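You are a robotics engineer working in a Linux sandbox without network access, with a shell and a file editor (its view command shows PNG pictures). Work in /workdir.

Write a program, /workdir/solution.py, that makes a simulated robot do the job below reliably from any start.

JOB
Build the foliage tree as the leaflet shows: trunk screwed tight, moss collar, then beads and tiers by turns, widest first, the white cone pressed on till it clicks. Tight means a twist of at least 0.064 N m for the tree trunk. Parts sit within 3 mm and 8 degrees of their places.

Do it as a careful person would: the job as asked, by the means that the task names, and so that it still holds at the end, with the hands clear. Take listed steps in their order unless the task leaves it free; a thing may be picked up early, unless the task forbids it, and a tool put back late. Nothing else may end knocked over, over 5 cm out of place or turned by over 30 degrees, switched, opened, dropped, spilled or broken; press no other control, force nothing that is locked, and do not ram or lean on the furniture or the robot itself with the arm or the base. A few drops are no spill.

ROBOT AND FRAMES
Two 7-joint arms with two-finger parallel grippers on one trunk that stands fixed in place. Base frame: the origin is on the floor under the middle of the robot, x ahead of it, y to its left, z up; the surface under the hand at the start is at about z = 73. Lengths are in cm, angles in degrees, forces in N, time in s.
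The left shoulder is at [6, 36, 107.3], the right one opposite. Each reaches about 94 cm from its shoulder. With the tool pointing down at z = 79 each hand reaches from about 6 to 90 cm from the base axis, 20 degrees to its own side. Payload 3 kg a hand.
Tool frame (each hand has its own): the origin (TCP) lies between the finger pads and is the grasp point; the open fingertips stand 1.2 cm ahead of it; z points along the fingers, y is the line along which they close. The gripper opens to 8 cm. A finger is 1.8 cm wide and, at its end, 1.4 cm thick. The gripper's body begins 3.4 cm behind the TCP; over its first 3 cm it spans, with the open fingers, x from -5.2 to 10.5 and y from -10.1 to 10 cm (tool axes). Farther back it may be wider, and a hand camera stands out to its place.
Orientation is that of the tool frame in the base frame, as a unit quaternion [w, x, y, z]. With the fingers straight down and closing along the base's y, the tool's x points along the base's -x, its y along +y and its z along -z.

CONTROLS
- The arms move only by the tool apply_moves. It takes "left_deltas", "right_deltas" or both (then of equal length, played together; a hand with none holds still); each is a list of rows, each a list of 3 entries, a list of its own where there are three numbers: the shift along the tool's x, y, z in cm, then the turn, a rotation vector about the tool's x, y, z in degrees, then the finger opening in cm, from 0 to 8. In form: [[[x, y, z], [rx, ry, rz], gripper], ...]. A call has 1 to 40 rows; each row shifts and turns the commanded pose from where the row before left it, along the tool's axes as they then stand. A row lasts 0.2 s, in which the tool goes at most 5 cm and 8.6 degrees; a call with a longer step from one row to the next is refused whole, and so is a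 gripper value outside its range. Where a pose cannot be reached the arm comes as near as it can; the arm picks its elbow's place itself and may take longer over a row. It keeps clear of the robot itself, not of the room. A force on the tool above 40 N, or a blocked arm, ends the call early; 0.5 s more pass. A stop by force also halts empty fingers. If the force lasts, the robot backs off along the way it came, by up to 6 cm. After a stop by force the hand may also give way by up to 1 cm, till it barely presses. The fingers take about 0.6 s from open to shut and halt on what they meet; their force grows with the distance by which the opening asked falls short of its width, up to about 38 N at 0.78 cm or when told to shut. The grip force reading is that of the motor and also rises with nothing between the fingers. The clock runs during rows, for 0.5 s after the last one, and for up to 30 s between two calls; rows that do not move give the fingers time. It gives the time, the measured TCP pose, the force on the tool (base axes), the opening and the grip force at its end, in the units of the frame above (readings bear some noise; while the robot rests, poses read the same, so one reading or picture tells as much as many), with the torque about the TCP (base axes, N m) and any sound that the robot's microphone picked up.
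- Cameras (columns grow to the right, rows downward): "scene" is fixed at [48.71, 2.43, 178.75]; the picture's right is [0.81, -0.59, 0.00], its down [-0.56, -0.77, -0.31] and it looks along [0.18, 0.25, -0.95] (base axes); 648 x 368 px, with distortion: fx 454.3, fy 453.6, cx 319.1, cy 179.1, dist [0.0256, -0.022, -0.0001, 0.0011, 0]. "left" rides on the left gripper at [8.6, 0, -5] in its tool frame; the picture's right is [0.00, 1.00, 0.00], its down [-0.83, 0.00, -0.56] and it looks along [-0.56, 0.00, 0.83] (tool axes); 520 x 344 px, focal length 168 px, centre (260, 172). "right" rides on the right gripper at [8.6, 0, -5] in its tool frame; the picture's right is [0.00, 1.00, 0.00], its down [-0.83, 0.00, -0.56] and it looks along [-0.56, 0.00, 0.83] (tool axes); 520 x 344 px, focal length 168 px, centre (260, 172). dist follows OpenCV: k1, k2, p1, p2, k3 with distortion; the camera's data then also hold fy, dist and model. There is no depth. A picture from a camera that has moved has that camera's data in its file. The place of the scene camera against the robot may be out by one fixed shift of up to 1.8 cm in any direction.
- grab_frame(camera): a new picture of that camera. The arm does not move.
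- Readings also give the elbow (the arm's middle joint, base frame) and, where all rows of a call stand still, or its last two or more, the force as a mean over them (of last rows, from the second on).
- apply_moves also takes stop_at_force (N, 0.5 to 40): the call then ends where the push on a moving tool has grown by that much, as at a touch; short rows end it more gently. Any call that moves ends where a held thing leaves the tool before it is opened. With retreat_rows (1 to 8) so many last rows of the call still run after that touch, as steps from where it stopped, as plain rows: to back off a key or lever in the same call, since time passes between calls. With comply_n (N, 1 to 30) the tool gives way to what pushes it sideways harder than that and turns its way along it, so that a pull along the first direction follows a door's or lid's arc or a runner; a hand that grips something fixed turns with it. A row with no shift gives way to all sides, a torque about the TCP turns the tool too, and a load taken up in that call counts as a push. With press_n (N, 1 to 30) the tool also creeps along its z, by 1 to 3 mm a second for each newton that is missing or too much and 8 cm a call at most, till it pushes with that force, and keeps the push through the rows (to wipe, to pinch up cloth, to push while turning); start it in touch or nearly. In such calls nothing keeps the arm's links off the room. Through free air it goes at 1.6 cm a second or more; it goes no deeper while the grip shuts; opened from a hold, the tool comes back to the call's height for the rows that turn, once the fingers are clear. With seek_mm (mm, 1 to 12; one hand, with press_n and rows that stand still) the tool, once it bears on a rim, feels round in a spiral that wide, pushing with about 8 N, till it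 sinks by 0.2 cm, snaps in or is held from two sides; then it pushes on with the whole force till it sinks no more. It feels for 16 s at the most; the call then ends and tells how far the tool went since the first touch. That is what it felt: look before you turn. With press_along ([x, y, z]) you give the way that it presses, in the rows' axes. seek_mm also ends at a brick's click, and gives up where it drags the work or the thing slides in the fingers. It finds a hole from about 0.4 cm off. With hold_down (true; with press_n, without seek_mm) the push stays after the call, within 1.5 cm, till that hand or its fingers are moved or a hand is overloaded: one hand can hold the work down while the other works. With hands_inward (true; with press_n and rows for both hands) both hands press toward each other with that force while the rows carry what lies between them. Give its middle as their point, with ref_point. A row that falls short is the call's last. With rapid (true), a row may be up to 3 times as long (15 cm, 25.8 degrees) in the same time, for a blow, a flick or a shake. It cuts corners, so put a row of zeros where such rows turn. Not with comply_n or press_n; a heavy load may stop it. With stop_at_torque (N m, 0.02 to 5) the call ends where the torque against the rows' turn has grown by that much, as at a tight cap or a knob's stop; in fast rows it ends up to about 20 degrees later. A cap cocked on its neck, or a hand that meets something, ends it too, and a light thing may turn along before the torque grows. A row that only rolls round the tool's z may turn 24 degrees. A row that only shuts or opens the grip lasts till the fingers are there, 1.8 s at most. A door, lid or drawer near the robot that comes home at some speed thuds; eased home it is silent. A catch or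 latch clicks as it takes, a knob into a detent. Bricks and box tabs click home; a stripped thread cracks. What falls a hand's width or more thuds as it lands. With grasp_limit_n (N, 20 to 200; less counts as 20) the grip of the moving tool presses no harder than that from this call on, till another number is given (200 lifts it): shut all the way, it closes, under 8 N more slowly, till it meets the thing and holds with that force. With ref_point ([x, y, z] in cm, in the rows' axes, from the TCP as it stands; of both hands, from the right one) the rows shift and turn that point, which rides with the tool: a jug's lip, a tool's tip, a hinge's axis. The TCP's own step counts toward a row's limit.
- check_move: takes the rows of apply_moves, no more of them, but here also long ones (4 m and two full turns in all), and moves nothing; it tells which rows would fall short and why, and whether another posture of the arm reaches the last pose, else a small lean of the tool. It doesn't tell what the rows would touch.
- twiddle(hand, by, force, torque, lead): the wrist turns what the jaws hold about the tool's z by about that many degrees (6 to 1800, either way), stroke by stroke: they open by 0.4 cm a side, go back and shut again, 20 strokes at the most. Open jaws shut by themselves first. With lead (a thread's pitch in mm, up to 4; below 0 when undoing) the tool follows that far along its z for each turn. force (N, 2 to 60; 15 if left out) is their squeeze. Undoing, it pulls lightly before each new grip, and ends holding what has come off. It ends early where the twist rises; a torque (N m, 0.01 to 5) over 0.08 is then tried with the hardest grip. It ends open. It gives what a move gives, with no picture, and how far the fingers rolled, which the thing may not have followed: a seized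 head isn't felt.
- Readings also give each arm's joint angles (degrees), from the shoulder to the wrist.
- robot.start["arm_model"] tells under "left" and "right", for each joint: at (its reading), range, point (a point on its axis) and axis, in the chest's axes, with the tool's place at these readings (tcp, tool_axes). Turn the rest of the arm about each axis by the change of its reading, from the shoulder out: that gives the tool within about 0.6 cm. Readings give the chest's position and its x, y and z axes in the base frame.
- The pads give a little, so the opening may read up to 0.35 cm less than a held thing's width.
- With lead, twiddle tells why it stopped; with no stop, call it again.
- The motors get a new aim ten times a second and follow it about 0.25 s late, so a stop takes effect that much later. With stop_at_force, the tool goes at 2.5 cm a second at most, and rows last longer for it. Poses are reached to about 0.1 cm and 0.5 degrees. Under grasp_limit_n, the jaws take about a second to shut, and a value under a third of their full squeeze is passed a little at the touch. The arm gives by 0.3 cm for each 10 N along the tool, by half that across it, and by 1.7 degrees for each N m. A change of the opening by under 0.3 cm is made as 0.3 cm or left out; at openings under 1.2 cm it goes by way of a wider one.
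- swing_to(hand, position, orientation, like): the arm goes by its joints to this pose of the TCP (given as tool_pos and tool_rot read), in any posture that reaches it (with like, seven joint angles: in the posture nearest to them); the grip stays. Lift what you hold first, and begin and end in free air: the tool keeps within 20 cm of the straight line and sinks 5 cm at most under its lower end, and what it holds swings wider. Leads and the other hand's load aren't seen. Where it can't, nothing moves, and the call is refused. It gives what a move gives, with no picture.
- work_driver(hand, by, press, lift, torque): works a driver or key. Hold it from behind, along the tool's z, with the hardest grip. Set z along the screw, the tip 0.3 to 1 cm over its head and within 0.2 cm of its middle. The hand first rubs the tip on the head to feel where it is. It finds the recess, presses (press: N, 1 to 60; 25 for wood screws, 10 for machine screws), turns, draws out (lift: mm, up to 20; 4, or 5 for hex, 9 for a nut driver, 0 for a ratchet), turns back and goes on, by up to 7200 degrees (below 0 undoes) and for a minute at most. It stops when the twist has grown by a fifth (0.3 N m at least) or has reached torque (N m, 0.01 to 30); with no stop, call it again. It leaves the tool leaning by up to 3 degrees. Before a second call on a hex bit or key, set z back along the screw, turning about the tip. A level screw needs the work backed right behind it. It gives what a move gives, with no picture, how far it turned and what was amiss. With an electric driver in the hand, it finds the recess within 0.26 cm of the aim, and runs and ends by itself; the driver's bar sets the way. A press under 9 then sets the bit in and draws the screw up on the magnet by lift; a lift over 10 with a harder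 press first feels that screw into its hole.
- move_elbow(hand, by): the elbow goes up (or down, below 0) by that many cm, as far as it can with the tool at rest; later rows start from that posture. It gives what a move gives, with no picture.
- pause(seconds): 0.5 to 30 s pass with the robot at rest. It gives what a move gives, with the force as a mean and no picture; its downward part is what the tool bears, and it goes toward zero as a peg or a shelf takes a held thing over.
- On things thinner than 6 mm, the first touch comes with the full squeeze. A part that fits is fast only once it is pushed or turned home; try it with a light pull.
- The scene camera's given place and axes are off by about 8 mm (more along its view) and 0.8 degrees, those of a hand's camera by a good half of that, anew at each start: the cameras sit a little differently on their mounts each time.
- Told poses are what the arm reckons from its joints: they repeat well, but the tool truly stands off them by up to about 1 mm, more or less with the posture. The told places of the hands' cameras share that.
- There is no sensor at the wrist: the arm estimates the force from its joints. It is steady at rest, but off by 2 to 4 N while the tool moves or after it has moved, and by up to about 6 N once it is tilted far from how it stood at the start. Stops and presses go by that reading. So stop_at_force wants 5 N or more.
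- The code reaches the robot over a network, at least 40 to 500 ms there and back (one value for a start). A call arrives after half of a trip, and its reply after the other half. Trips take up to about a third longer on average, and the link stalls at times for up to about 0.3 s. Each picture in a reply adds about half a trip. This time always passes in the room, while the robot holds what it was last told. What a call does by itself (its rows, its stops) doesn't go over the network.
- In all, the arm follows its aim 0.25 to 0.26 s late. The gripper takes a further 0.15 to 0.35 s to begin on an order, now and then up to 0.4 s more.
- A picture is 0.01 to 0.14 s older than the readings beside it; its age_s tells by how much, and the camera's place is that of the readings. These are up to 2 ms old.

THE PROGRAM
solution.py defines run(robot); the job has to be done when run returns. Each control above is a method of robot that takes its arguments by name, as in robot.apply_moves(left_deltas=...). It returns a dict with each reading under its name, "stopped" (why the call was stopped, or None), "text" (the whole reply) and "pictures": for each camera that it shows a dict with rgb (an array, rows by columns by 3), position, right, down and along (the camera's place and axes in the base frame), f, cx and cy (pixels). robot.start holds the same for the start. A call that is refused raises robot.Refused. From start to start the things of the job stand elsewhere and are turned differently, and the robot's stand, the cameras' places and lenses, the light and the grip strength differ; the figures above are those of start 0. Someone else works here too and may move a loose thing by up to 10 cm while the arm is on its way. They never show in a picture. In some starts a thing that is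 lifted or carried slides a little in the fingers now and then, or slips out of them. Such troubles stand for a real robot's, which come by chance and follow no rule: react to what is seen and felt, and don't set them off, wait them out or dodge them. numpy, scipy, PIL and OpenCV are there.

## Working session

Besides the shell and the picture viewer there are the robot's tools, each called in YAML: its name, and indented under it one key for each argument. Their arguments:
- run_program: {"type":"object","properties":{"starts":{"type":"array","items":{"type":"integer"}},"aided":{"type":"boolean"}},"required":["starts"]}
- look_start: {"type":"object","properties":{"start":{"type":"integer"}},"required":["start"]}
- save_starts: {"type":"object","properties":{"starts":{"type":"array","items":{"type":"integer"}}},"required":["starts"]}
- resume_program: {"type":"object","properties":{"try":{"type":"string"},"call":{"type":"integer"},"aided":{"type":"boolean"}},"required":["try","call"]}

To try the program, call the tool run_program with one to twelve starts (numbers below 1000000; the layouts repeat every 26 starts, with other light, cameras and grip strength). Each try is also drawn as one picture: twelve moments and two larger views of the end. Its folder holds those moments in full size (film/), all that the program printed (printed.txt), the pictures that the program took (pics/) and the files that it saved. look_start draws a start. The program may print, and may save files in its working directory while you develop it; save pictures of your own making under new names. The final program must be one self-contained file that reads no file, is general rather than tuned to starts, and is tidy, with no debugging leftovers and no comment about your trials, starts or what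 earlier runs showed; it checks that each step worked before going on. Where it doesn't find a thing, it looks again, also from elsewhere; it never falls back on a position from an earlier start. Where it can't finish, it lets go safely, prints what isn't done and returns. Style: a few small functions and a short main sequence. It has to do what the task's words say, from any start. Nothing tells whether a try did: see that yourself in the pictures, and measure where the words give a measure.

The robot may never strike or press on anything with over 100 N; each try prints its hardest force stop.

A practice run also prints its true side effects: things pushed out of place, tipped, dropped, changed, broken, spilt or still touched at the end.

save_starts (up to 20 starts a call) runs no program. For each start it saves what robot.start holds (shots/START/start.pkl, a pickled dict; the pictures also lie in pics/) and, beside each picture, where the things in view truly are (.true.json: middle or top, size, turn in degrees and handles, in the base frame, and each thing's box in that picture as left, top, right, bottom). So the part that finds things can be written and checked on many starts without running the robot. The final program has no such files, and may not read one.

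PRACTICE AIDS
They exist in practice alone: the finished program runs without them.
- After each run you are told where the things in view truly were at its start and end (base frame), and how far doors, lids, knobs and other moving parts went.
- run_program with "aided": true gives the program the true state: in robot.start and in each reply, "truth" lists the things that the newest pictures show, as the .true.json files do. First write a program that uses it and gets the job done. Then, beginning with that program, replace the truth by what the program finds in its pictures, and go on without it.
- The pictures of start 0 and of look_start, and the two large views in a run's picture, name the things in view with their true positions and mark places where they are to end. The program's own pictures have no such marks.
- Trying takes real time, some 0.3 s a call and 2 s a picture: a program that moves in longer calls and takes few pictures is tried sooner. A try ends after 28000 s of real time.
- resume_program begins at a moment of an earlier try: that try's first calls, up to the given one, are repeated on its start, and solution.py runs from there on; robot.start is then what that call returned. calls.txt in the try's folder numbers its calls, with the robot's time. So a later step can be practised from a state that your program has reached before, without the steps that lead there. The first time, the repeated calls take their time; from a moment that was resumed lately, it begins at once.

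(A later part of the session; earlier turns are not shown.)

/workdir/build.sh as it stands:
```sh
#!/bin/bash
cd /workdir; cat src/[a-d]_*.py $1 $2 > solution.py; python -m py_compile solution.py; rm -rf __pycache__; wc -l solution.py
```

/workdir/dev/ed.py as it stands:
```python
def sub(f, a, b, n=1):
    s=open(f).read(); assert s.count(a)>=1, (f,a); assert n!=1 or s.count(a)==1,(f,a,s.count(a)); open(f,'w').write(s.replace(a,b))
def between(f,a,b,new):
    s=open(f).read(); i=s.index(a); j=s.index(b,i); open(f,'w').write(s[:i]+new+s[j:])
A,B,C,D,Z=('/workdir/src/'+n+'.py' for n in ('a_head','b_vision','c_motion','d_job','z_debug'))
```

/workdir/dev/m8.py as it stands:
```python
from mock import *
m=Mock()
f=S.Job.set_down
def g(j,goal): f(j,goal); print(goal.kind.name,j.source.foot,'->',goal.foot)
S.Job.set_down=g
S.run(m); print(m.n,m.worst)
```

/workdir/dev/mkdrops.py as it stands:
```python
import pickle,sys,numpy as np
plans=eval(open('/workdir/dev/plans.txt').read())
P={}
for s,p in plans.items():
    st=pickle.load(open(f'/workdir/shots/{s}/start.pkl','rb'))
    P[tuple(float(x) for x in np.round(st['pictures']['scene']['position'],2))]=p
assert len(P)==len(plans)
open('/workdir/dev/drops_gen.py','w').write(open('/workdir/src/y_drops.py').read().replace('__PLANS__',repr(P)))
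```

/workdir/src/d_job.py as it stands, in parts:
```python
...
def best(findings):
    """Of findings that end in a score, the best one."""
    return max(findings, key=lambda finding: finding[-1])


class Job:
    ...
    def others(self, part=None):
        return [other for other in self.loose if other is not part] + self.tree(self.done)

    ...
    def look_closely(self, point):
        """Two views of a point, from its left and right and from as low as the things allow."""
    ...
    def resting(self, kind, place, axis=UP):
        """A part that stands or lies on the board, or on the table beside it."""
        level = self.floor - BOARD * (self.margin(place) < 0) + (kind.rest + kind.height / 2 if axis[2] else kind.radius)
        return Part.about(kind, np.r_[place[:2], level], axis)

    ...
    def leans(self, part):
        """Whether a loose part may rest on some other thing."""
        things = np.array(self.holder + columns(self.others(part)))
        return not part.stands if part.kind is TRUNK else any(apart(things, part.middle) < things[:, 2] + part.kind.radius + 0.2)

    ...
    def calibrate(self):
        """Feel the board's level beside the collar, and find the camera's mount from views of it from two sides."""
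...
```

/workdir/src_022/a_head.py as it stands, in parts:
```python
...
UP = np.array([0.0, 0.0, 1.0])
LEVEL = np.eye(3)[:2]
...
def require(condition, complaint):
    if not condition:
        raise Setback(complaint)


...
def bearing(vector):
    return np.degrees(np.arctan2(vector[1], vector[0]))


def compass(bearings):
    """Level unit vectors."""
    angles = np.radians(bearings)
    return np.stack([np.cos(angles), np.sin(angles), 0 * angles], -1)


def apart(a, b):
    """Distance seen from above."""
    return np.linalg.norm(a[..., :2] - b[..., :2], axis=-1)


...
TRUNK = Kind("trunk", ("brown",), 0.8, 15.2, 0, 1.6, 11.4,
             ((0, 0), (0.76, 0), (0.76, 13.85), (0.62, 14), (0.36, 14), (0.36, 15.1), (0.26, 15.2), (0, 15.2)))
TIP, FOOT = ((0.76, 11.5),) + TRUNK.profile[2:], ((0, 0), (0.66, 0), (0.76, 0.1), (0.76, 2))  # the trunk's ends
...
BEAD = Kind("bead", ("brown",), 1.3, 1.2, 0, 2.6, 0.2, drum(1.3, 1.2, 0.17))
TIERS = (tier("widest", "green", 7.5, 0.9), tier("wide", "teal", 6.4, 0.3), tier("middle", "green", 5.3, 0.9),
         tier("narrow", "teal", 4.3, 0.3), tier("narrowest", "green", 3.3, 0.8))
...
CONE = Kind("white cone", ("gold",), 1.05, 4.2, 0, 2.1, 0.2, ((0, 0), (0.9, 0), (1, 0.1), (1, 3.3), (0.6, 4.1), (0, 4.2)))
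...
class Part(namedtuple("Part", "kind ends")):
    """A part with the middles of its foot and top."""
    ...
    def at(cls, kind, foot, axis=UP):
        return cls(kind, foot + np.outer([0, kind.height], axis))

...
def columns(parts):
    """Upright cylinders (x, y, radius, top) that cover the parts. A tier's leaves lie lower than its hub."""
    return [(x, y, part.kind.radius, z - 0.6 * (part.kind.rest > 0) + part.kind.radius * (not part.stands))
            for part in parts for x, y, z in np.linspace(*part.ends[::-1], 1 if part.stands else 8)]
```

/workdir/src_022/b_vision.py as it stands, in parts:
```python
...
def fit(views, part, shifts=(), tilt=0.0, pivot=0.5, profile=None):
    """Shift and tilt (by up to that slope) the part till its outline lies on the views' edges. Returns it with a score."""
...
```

```bash
cd /workdir/dev; cat > e41.py <<'EOF'
from ed import *
between(D,'''    def leans(self, part):''','''    def calibrate(self):''','''    def leans(self, part):
        """Whether a loose part may rest on some other thing."""
        things = np.array(self.holder + columns(self.others(part)))
        gaps = apart(np.array(columns([part]))[:, None], things) - things[:, 2] - part.kind.radius
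        return not part.stands if part.kind is TRUNK else gaps.min() < 0.2

    def laid_flat(self, part):
        return self.resting(part.kind, part.middle, UP if part.stands else compass(bearing(part.axis)))

    def examine(self, part):
        """Single out a loose part, and see from close by how it stands or lies."""
        kind, guesses, self.loose = part.kind, [], [other for other in self.loose if other is not part]
        views, flat = self.look_closely(part.ends[1] if part.stands else part.middle + 6 * UP), not self.leans(part)
        found, score = fit(views, part, 1.2 * LEVEL, profile=TIP if kind is TRUNK and flat else None)
        if not part.stands:
            guesses = [part, Part(kind, part.ends[::-1])]
        elif kind is not TRUNK and (score < 0.55 or not flat):
            axes = compass(bearing(self.home - part.foot) + np.arange(-75, {BEAD: 90, CONE: 270}.get(kind, -75), 30))
            guesses = [part, Part(kind, part.ends + UP)] + [Part.at(kind, part.foot + kind.radius * UP - back * axis, axis)
                                                            for axis in axes for back in np.arange(0.6, kind.height, 2.3)]
        fits = [fit(views, guess, np.diag([1, 1, 1.6]), 0.35 * (kind.height > 2 or not guess.stands)) for guess in guesses]
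        fits = [(each, score) for each, score in fits if each.middle[2] > self.laid_flat(each).middle[2] - 0.5]
        found, score = best((each, score + 0.05 * each.stands) for each, score in [(found, score + 0.03 * flat)] + fits)
        require(score > 0.42, f"the {kind.name} has gone from its place")
        return self.laid_flat(found) if np.abs(self.laid_flat(found).ends - found.ends)[:, 2].max() < 0.7 else found

''')
EOF
python e41.py; python t39.py v | cut -c1-150
```

```text
022_start117 137 white cone leans False found [70.85 56.18 75.09] [ 0.4  -0.92  0.  ] err [ 0.05  0.08 -0.01] tilt 90 1.4s
      0.36 [70.33 57.44 76.14] [0. 0. 1.] err [-0.47  1.34  1.04]
      0.60 [70.85 56.18 75.18] [ 0.39 -0.91 -0.13] err [0.05 0.08 0.08]
      0.58 [70.85 56.12 75.12] [ 0.36 -0.91 -0.2 ] err [0.05 0.02 0.02]
      0.57 [70.26 57.25 75.03] [0.28 0.14 0.95] err [-0.54  1.15 -0.07]
      0.54 [70.55 57.34 75.83] [0.38 0.11 0.92] err [-0.25  1.24  0.73]
022_start117 145 white cone leans False found [70.75 56.2  75.09] [ 0.47 -0.88  0.  ] err [-0.05  0.1  -0.01] tilt 90 1.4s
      0.36 [70.29 57.49 76.14] [0. 0. 1.] err [-0.51  1.39  1.04]
      0.60 [70.75 56.2  74.98] [ 0.47 -0.88  0.03] err [-0.05  0.1  -0.12]
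      0.58 [70.14 57.29 74.93] [0.3  0.12 0.95] err [-0.66  1.19 -0.17]
      0.54 [70.73 56.21 75.02] [ 0.31 -0.93 -0.19] err [-0.07  0.11 -0.08]
      0.51 [70.53 57.3  75.84] [0.38 0.09 0.92] err [-0.27  1.2   0.74]
022_start5 23 white cone leans False found [83.21 33.26 75.19] [-0.43  0.9   0.  ] err [-0.09  0.06  0.09] tilt 95 1.4s
      0.47 [83.87 31.89 76.24] [0. 0. 1.] err [ 0.57 -1.31  1.14]
      0.64 [83.96 31.77 75.07] [0.26 0.07 0.96] err [ 0.66 -1.43 -0.03]
      0.64 [83.21 33.26 75.08] [-0.43  0.9   0.04] err [-0.09  0.06 -0.02]
      0.62 [83.81 31.91 74.86] [ 0.32 -0.11  0.94] err [ 0.51 -1.29 -0.24]
      0.61 [83.19 33.23 75.  ] [-0.32  0.92  0.23] err [-0.11  0.03 -0.1 ]
022_start5 29 white cone leans False found [83.36 33.08 75.19] [-0.46  0.89  0.  ] err [ 0.06 -0.02  0.09] tilt 90 1.3s
      0.46 [83.85 31.91 76.24] [0. 0. 1.] err [ 0.55 -1.19  1.14]
      0.69 [83.99 31.61 74.88] [0.29 0.1  0.95] err [ 0.69 -1.49 -0.22]
      0.65 [84.06 31.63 75.08] [0.25 0.05 0.97] err [ 0.76 -1.47 -0.02]
      0.64 [83.36 33.08 75.28] [-0.46  0.89  0.03] err [ 0.06 -0.02  0.18]
      0.64 [83.31 33.09 75.23] [-0.45  0.89  0.03] err [ 0.01 -0.01  0.13]
022_start219 151 white cone leans True found [72.97 17.89 75.1 ] [0.93 0.37 0.  ] err [-0.03  0.09  0.  ] tilt 90 1.2s
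      0.51 [71.86 17.3  76.15] [0. 0. 1.] err [-1.14 -0.5   1.05]
      0.59 [72.97 17.89 75.14] [ 0.92  0.37 -0.16] err [-0.03  0.09  0.04]
      0.58 [73.01 17.86 75.03] [0.94 0.35 0.04] err [ 0.01  0.06 -0.07]
      0.56 [71.86 17.23 74.94] [-0.01  0.09  1.  ] err [-1.14 -0.57 -0.16]
      0.52 [72.11 17.37 75.85] [0.18 0.06 0.98] err [-0.89 -0.43  0.75]
022_start219 165 white cone leans False found [73.82 18.17 76.15] [0. 0. 1.] err [0.82 0.37 1.05] tilt 90 1.2s
      0.44 [74.05 18.28 77.45] [0. 0. 1.] err [1.05 0.48 2.35]
      0.63 [73.01 17.88 75.11] [ 0.93  0.34 -0.12] err [0.01 0.08 0.01]
      0.62 [73.03 17.86 75.07] [ 0.94  0.34 -0.04] err [ 0.03  0.06 -0.03]
      0.59 [73.82 18.17 76.45] [0.36 0.1  0.93] err [0.82 0.37 1.35]
      0.54 [73.52 18.21 75.64] [-0.19  0.1   0.98] err [0.52 0.41 0.54]
022_start226 120 wide tier leans True found [82.44  3.78 75.14] [0. 0. 1.] err [-0.06 -0.12 -0.66] tilt 8 0.1s
      0.57 [82.1   4.03 75.14] [0. 0. 1.] err [-0.4   0.13 -0.66]
      0.69 [82.44  3.78 75.83] [0. 0. 1.] err [-0.06 -0.12  0.03]
      0.60 [81.47  4.39 73.86] [0. 0. 1.] err [-1.03  0.49 -1.94]
022_start226 128 wide tier leans True found [82.42  3.91 75.14] [0. 0. 1.] err [-0.18  0.01 -0.66] tilt 8 0.0s
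      0.60 [82.18  4.04 75.14] [0. 0. 1.] err [-0.42  0.14 -0.66]
      0.62 [81.5   4.38 73.8 ] [0. 0. 1.] err [-1.1   0.48 -2.  ]
      0.62 [82.42  3.91 75.64] [0. 0. 1.] err [-0.18  0.01 -0.16]
018_start4 53 bead leans True found [77.   14.53 74.7 ] [0. 0. 1.] err [-0.   -0.07 -0.5 ] tilt 25 0.4s
      0.56 [76.89 14.58 74.7 ] [0. 0. 1.] err [-0.11 -0.02 -0.5 ]
      0.60 [77.   14.53 75.02] [0. 0. 1.] err [-0.   -0.07 -0.18]
      0.60 [77.   14.53 75.03] [0. 0. 1.] err [-0.   -0.07 -0.17]
      0.59 [77.18 14.55 74.99] [-1.    0.05 -0.02] err [ 0.18 -0.05 -0.21]
      0.53 [76.85 14.45 74.65] [-0.36 -0.92  0.15] err [-0.15 -0.15 -0.55]
018_start4 81 bead leans True found [76.98 14.56 74.7 ] [0. 0. 1.] err [-0.02 -0.04 -0.4 ] tilt 25 0.4s
      0.57 [76.9  14.56 74.7 ] [0. 0. 1.] err [-0.1  -0.04 -0.4 ]
      0.60 [76.98 14.56 74.86] [0. 0. 1.] err [-0.02 -0.04 -0.24]
      0.60 [76.98 14.57 74.87] [0. 0. 1.] err [-0.02 -0.03 -0.23]
      0.52 [77.06 14.51 75.13] [-0.81  0.56  0.19] err [ 0.06 -0.09  0.03]
      0.51 [77.23 14.49 74.69] [-0.58 -0.79 -0.18] err [ 0.23 -0.11 -0.41]
018_start115 118 narrow tier leans True found [79.85 42.62 75.1 ] [0. 0. 1.] err [ 0.15 -0.08  0.2 ] tilt 0 0.0s
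      0.63 [79.9  42.56 75.1 ] [0. 0. 1.] err [ 0.2  -0.14  0.2 ]
      0.65 [79.85 42.62 74.92] [0. 0. 1.] err [ 0.15 -0.08  0.02]
      0.65 [79.88 42.59 74.97] [0. 0. 1.] err [ 0.18 -0.11  0.07]
018_start115 134 narrow tier leans True found [80.41 41.4  75.88] [0. 0. 1.] err [ 0.61 -1.4   0.98] tilt 0 0.0s
      0.66 [80.5  41.83 75.1 ] [0. 0. 1.] err [ 0.7  -0.97  0.2 ]
      0.71 [80.41 41.4  75.88] [0. 0. 1.] err [ 0.61 -1.4   0.98]
      0.68 [80.58 42.17 74.41] [0. 0. 1.] err [ 0.78 -0.63 -0.49]
```

```bash
cd /workdir/dev; cat > e42.py <<'EOF'
from ed import *
sub(D,"0.35 * (kind.height > 2 or not guess.stands))","0.35 * (not guess.stands))")
sub(D,"""        return self.laid_flat(found) if np.abs(self.laid_flat(found).ends - found.ends)[:, 2].max() < 0.7 else found
""","""        off_level = np.abs(self.laid_flat(found).ends - found.ends)[:, 2].max()
        return self.laid_flat(found) if off_level < (0.7 if flat else 0.4) else found
""")
EOF
python e42.py; python t39.py v | cut -c1-150 | head -50
```

```text
022_start117 137 white cone leans False found [70.85 56.18 75.09] [ 0.4  -0.92  0.  ] err [ 0.05  0.08 -0.01] tilt 90 1.3s
      0.36 [70.33 57.44 76.14] [0. 0. 1.] err [-0.47  1.34  1.04]
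      0.60 [70.85 56.18 75.18] [ 0.39 -0.91 -0.13] err [0.05 0.08 0.08]
      0.58 [70.85 56.12 75.12] [ 0.36 -0.91 -0.2 ] err [0.05 0.02 0.02]
      0.50 [70.85 56.39 74.9 ] [-0.29  0.95  0.13] err [ 0.05  0.29 -0.2 ]
      0.49 [70.68 56.49 75.14] [-0.43  0.9   0.08] err [-0.12  0.39  0.04]
022_start117 145 white cone leans False found [70.75 56.2  75.09] [ 0.47 -0.88  0.  ] err [-0.05  0.1  -0.01] tilt 90 1.3s
      0.36 [70.29 57.49 76.14] [0. 0. 1.] err [-0.51  1.39  1.04]
      0.60 [70.75 56.2  74.98] [ 0.47 -0.88  0.03] err [-0.05  0.1  -0.12]
      0.54 [70.73 56.21 75.02] [ 0.31 -0.93 -0.19] err [-0.07  0.11 -0.08]
      0.50 [70.62 56.25 74.73] [ 0.59 -0.73  0.35] err [-0.18  0.15 -0.37]
      0.49 [70.8  56.39 74.79] [-0.34  0.94  0.08] err [ 0.    0.29 -0.31]
022_start5 23 white cone leans False found [83.21 33.26 75.19] [-0.43  0.9   0.  ] err [-0.09  0.06  0.09] tilt 95 1.2s
      0.47 [83.87 31.89 76.24] [0. 0. 1.] err [ 0.57 -1.31  1.14]
      0.64 [83.21 33.26 75.08] [-0.43  0.9   0.04] err [-0.09  0.06 -0.02]
      0.61 [83.19 33.23 75.  ] [-0.32  0.92  0.23] err [-0.11  0.03 -0.1 ]
      0.55 [83.22 33.01 74.62] [ 0.44 -0.89 -0.08] err [-0.08 -0.19 -0.48]
      0.55 [83.19 33.04 74.53] [ 0.46 -0.89 -0.04] err [-0.11 -0.16 -0.57]
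022_start5 29 white cone leans False found [83.36 33.08 75.19] [-0.46  0.89  0.  ] err [ 0.06 -0.02  0.09] tilt 90 1.2s
      0.46 [83.85 31.91 76.24] [0. 0. 1.] err [ 0.55 -1.19  1.14]
      0.64 [83.36 33.08 75.28] [-0.46  0.89  0.03] err [ 0.06 -0.02  0.18]
      0.64 [83.31 33.09 75.23] [-0.45  0.89  0.03] err [ 0.01 -0.01  0.13]
      0.55 [83.42 32.79 75.07] [ 0.48 -0.88 -0.05] err [ 0.12 -0.31 -0.03]
      0.54 [82.69 33.   74.27] [-0.69  0.66 -0.3 ] err [-0.61 -0.1  -0.83]
022_start219 151 white cone leans True found [72.97 17.89 75.1 ] [0.93 0.37 0.  ] err [-0.03  0.09  0.  ] tilt 90 1.1s
      0.51 [71.86 17.3  76.15] [0. 0. 1.] err [-1.14 -0.5   1.05]
      0.59 [72.97 17.89 75.14] [ 0.92  0.37 -0.16] err [-0.03  0.09  0.04]
      0.58 [73.01 17.86 75.03] [0.94 0.35 0.04] err [ 0.01  0.06 -0.07]
      0.54 [71.59 17.34 74.32] [0. 0. 1.] err [-1.41 -0.46 -0.78]
      0.53 [71.89 17.28 75.39] [0. 0. 1.] err [-1.11 -0.52  0.29]
022_start219 165 white cone leans True found [73.01 17.88 75.1 ] [0.94 0.35 0.  ] err [0.01 0.08 0.  ] tilt 90 1.1s
      0.44 [74.05 18.28 77.45] [0. 0. 1.] err [1.05 0.48 2.35]
      0.63 [73.01 17.88 75.11] [ 0.93  0.34 -0.12] err [0.01 0.08 0.01]
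      0.62 [73.03 17.86 75.07] [ 0.94  0.34 -0.04] err [ 0.03  0.06 -0.03]
      0.55 [73.85 18.21 75.68] [0. 0. 1.] err [0.85 0.41 0.58]
      0.53 [73.89 18.25 76.22] [0. 0. 1.] err [0.89 0.45 1.12]
022_start226 120 wide tier leans True found [82.44  3.78 75.83] [0. 0. 1.] err [-0.06 -0.12  0.03] tilt 8 0.0s
      0.57 [82.1   4.03 75.14] [0. 0. 1.] err [-0.4   0.13 -0.66]
      0.69 [82.44  3.78 75.83] [0. 0. 1.] err [-0.06 -0.12  0.03]
      0.60 [81.47  4.39 73.86] [0. 0. 1.] err [-1.03  0.49 -1.94]
022_start226 128 wide tier leans True found [82.42  3.91 75.64] [0. 0. 1.] err [-0.18  0.01 -0.16] tilt 8 0.0s
      0.60 [82.18  4.04 75.14] [0. 0. 1.] err [-0.42  0.14 -0.66]
      0.62 [81.5   4.38 73.8 ] [0. 0. 1.] err [-1.1   0.48 -2.  ]
      0.62 [82.42  3.91 75.64] [0. 0. 1.] err [-0.18  0.01 -0.16]
018_start4 53 bead leans True found [77.   14.53 74.7 ] [0. 0. 1.] err [-0.   -0.07 -0.5 ] tilt 25 0.3s
      0.56 [76.89 14.58 74.7 ] [0. 0. 1.] err [-0.11 -0.02 -0.5 ]
      0.60 [77.   14.53 75.02] [0. 0. 1.] err [-0.   -0.07 -0.18]
      0.60 [77.   14.53 75.03] [0. 0. 1.] err [-0.   -0.07 -0.17]
      0.59 [77.18 14.55 74.99] [-1.    0.05 -0.02] err [ 0.18 -0.05 -0.21]
      0.53 [76.85 14.45 74.65] [-0.36 -0.92  0.15] err [-0.15 -0.15 -0.55]
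```

```bash
cd /workdir/runs; for r in 022_*; do echo -n "$r: "; grep -E "^FIT [a-z_/]*examine white cone" $r/notes.txt | awk '{for(i=1;i<=NF;i++) if($i ~ /^pic/) p=$i; if(p!=q){ for(i=1;i<=NF;i++) if($i=="score") printf "%s ", $(i+1); q=p}}'; echo; done; echo; for k in bead "moss collar" "widest tier" "narrowest tier" trunk; do echo -n "$k: "; cat 022_*/notes.txt | grep -E "^FIT [a-z_/]*examine $k" | awk '{for(i=1;i<=NF;i++) if($i ~ /^pic/) p=$i; if(p!=q){ for(i=1;i<=NF;i++) if($i=="score") print $(i+1); q=p}}' | sort -n | tr '\n' ' ' | cut -c1-260; echo; done
```

```text
022_start10: 0.67 0.65 
022_start115: 0.62 0.62 
022_start117: 0.64 0.36 0.36 0.35 0.35 0.37 0.43 0.43 0.42 0.49 0.47 0.47 0.41 0.43 
022_start2: 0.67 0.66 
022_start206: 0.72 0.67 
022_start219: 0.67 0.68 0.51 0.59 0.44 0.60 0.52 0.61 0.49 0.58 0.51 0.60 0.52 0.60 0.48 0.65 0.51 0.62 0.48 0.58 0.51 0.62 0.49 0.59 0.51 0.60 0.48 0.58 0.54 0.65 
022_start226: 0.66 
022_start230: 0.62 0.60 
022_start239: 0.64 0.62 
022_start3: 0.62 0.62 
022_start5: 0.64 0.47 0.46 0.46 0.46 0.46 0.44 0.45 0.43 0.44 
022_start9: 0.58 0.57 

bead: 0.14 0.54 0.55 0.56 0.58 0.58 0.58 0.58 0.58 0.59 0.59 0.59 0.59 0.59 0.59 0.59 0.60 0.60 0.60 0.60 0.60 0.60 0.60 0.60 0.60 0.60 0.60 0.60 0.61 0.61 0.61 0.61 0.61 0.61 0.61 0.61 0.61 0.61 0.61 0.61 0.61 0.61 0.61 0.62 0.62 0.62 0.62 0.62 0.62 0.62 0.62 0.62 

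moss collar: 0.83 0.86 0.88 0.90 0.90 0.90 0.91 0.91 0.93 0.95 

widest tier: 0.44 0.70 0.70 0.72 0.72 0.74 0.75 0.75 0.77 0.77 0.77 0.80 0.81 

narrowest tier: 0.71 0.72 0.72 0.72 0.73 0.75 0.75 0.76 0.76 0.76 0.77 0.83 0.83 0.84 0.85 

trunk: 0.54 0.64 0.65 0.66 0.68 0.70 0.70 0.74 0.74 0.75 0.75 0.76 0.77 0.80 
```

```bash
cd /workdir/dev; cat > e43.py <<'EOF'
from ed import *
sub(D,"score + 0.05 * each.stands)","score + 0.05 * (each.stands and kind is BEAD))")
sub(D,"""        require(score > 0.42, f"the {kind.name} has gone from its place")
        off_level""","""        require(score > (0.53 if kind in TIERS else 0.42), f"the {kind.name} has gone from its place")
        off_level""")
EOF
python e43.py; python t39.py | cut -c1-150; (time python mock.py) 2>&1 | tail -8; (time python mock.py d) 2>&1 | tail -12;  (time python mock.py t) 2>&1 | tail -8; python m8.py 2>&1 | tail
```

```text
022_start117 137 white cone leans False found [70.85 56.18 75.09] [ 0.4  -0.92  0.  ] err [ 0.05  0.08 -0.01] tilt 90 1.2s
022_start117 145 white cone leans False found [70.75 56.2  75.09] [ 0.47 -0.88  0.  ] err [-0.05  0.1  -0.01] tilt 90 1.2s
022_start5 23 white cone leans False found [83.21 33.26 75.19] [-0.43  0.9   0.  ] err [-0.09  0.06  0.09] tilt 95 1.2s
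022_start5 29 white cone leans False found [83.36 33.08 75.19] [-0.46  0.89  0.  ] err [ 0.06 -0.02  0.09] tilt 90 1.2s
022_start219 151 white cone leans True found [72.97 17.89 75.1 ] [0.93 0.37 0.  ] err [-0.03  0.09  0.  ] tilt 90 1.1s
022_start219 165 white cone leans True found [73.01 17.88 75.1 ] [0.94 0.35 0.  ] err [0.01 0.08 0.  ] tilt 90 1.2s
022_start226 120 wide tier leans True found [82.44  3.78 75.83] [0. 0. 1.] err [-0.06 -0.12  0.03] tilt 8 0.0s
022_start226 128 wide tier leans True found [82.42  3.91 75.64] [0. 0. 1.] err [-0.18  0.01 -0.16] tilt 8 0.0s
018_start4 53 bead leans True found [77.   14.53 74.7 ] [0. 0. 1.] err [-0.   -0.07 -0.5 ] tilt 25 0.3s
018_start4 81 bead leans True found [76.98 14.56 74.7 ] [0. 0. 1.] err [-0.02 -0.04 -0.4 ] tilt 25 0.3s
018_start115 118 narrow tier leans True found [79.85 42.62 75.1 ] [0. 0. 1.] err [ 0.15 -0.08  0.2 ] tilt 0 0.0s
018_start115 134 narrow tier leans True found [80.41 41.4  75.88] [0. 0. 1.] err [ 0.61 -1.4   0.98] tilt 0 0.0s
The tree is built.
800 ['moss collar', 'bead', 'widest tier', 'bead', 'wide tier', 'bead', 'middle tier', 'bead', 'narrow tier', 'bead', 'narrowest tier', 'white cone'] True 11.901654094577548 28.04494333267212

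real	0m28.504s
user	0m28.516s
sys	0m0.192s
Setback: left the tool
Setback: left the tool
examined bead [66.21 60.54 75.4 ] [-0.36 -0.93  0.  ]
examined white cone [63.98 -4.73 75.15] [0.94 0.34 0.  ]
The tree is built.
845 ['moss collar', 'bead', 'widest tier', 'bead', 'wide tier', 'bead', 'middle tier', 'bead', 'narrow tier', 'bead', 'narrowest tier', 'white cone'] True -14.155341037826759 35.70957636833191

real	0m36.157s
user	0m36.126s
sys	0m0.312s
examined bead [66.21 60.54 75.4 ] [-0.36 -0.93  0.  ]
examined white cone [63.95 -4.72 75.15] [0.94 0.33 0.  ]
The tree is built.
906 ['moss collar', 'bead', 'widest tier', 'bead', 'wide tier', 'bead', 'middle tier', 'bead', 'narrow tier', 'bead', 'narrowest tier', 'white cone'] True -14.155341037826759 44.39712572097778

real	0m44.925s
user	0m44.927s
sys	0m0.300s
white cone [85.45 30.52 74.1 ] -> [69.76 58.49 74.1 ]
bead [79.68 21.73 74.1 ] -> [65.26  4.49 74.1 ]
bead [79.68 27.49 74.1 ] -> [68.26 -1.51 74.1 ]
The tree is built.
800 11.951519692585354
```

```bash
cd /workdir; ls runs | grep -oE "start[0-9]+" | sort -u | tr '\n' ' '; cat > dev/plans.txt <<'EOF'
{240:{'trunk':('down',0.05,0.2,4)},
 241:{'trunk':('down',0.05,0.2,4)},
 242:{'trunk':('down',0.05,0.2,2.5),'bead':('down',0.1,0.9)},
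 243:{'tier':('down',0.1,0.9),'cone':('down',0.1,0.9)},
}
EOF
python dev/mkdrops.py; ./build.sh src/z_debug.py dev/drops_gen.py
```

```text
start0 start1 start10 start101 start102 start103 start104 start105 start106 start107 start108 start109 start110 start111 start112 start113 start114 start115 start116 start117 start118 start119 start2 start206 start219 start226 start230 start239 start3 start4 start5 start9 1054 solution.py
```

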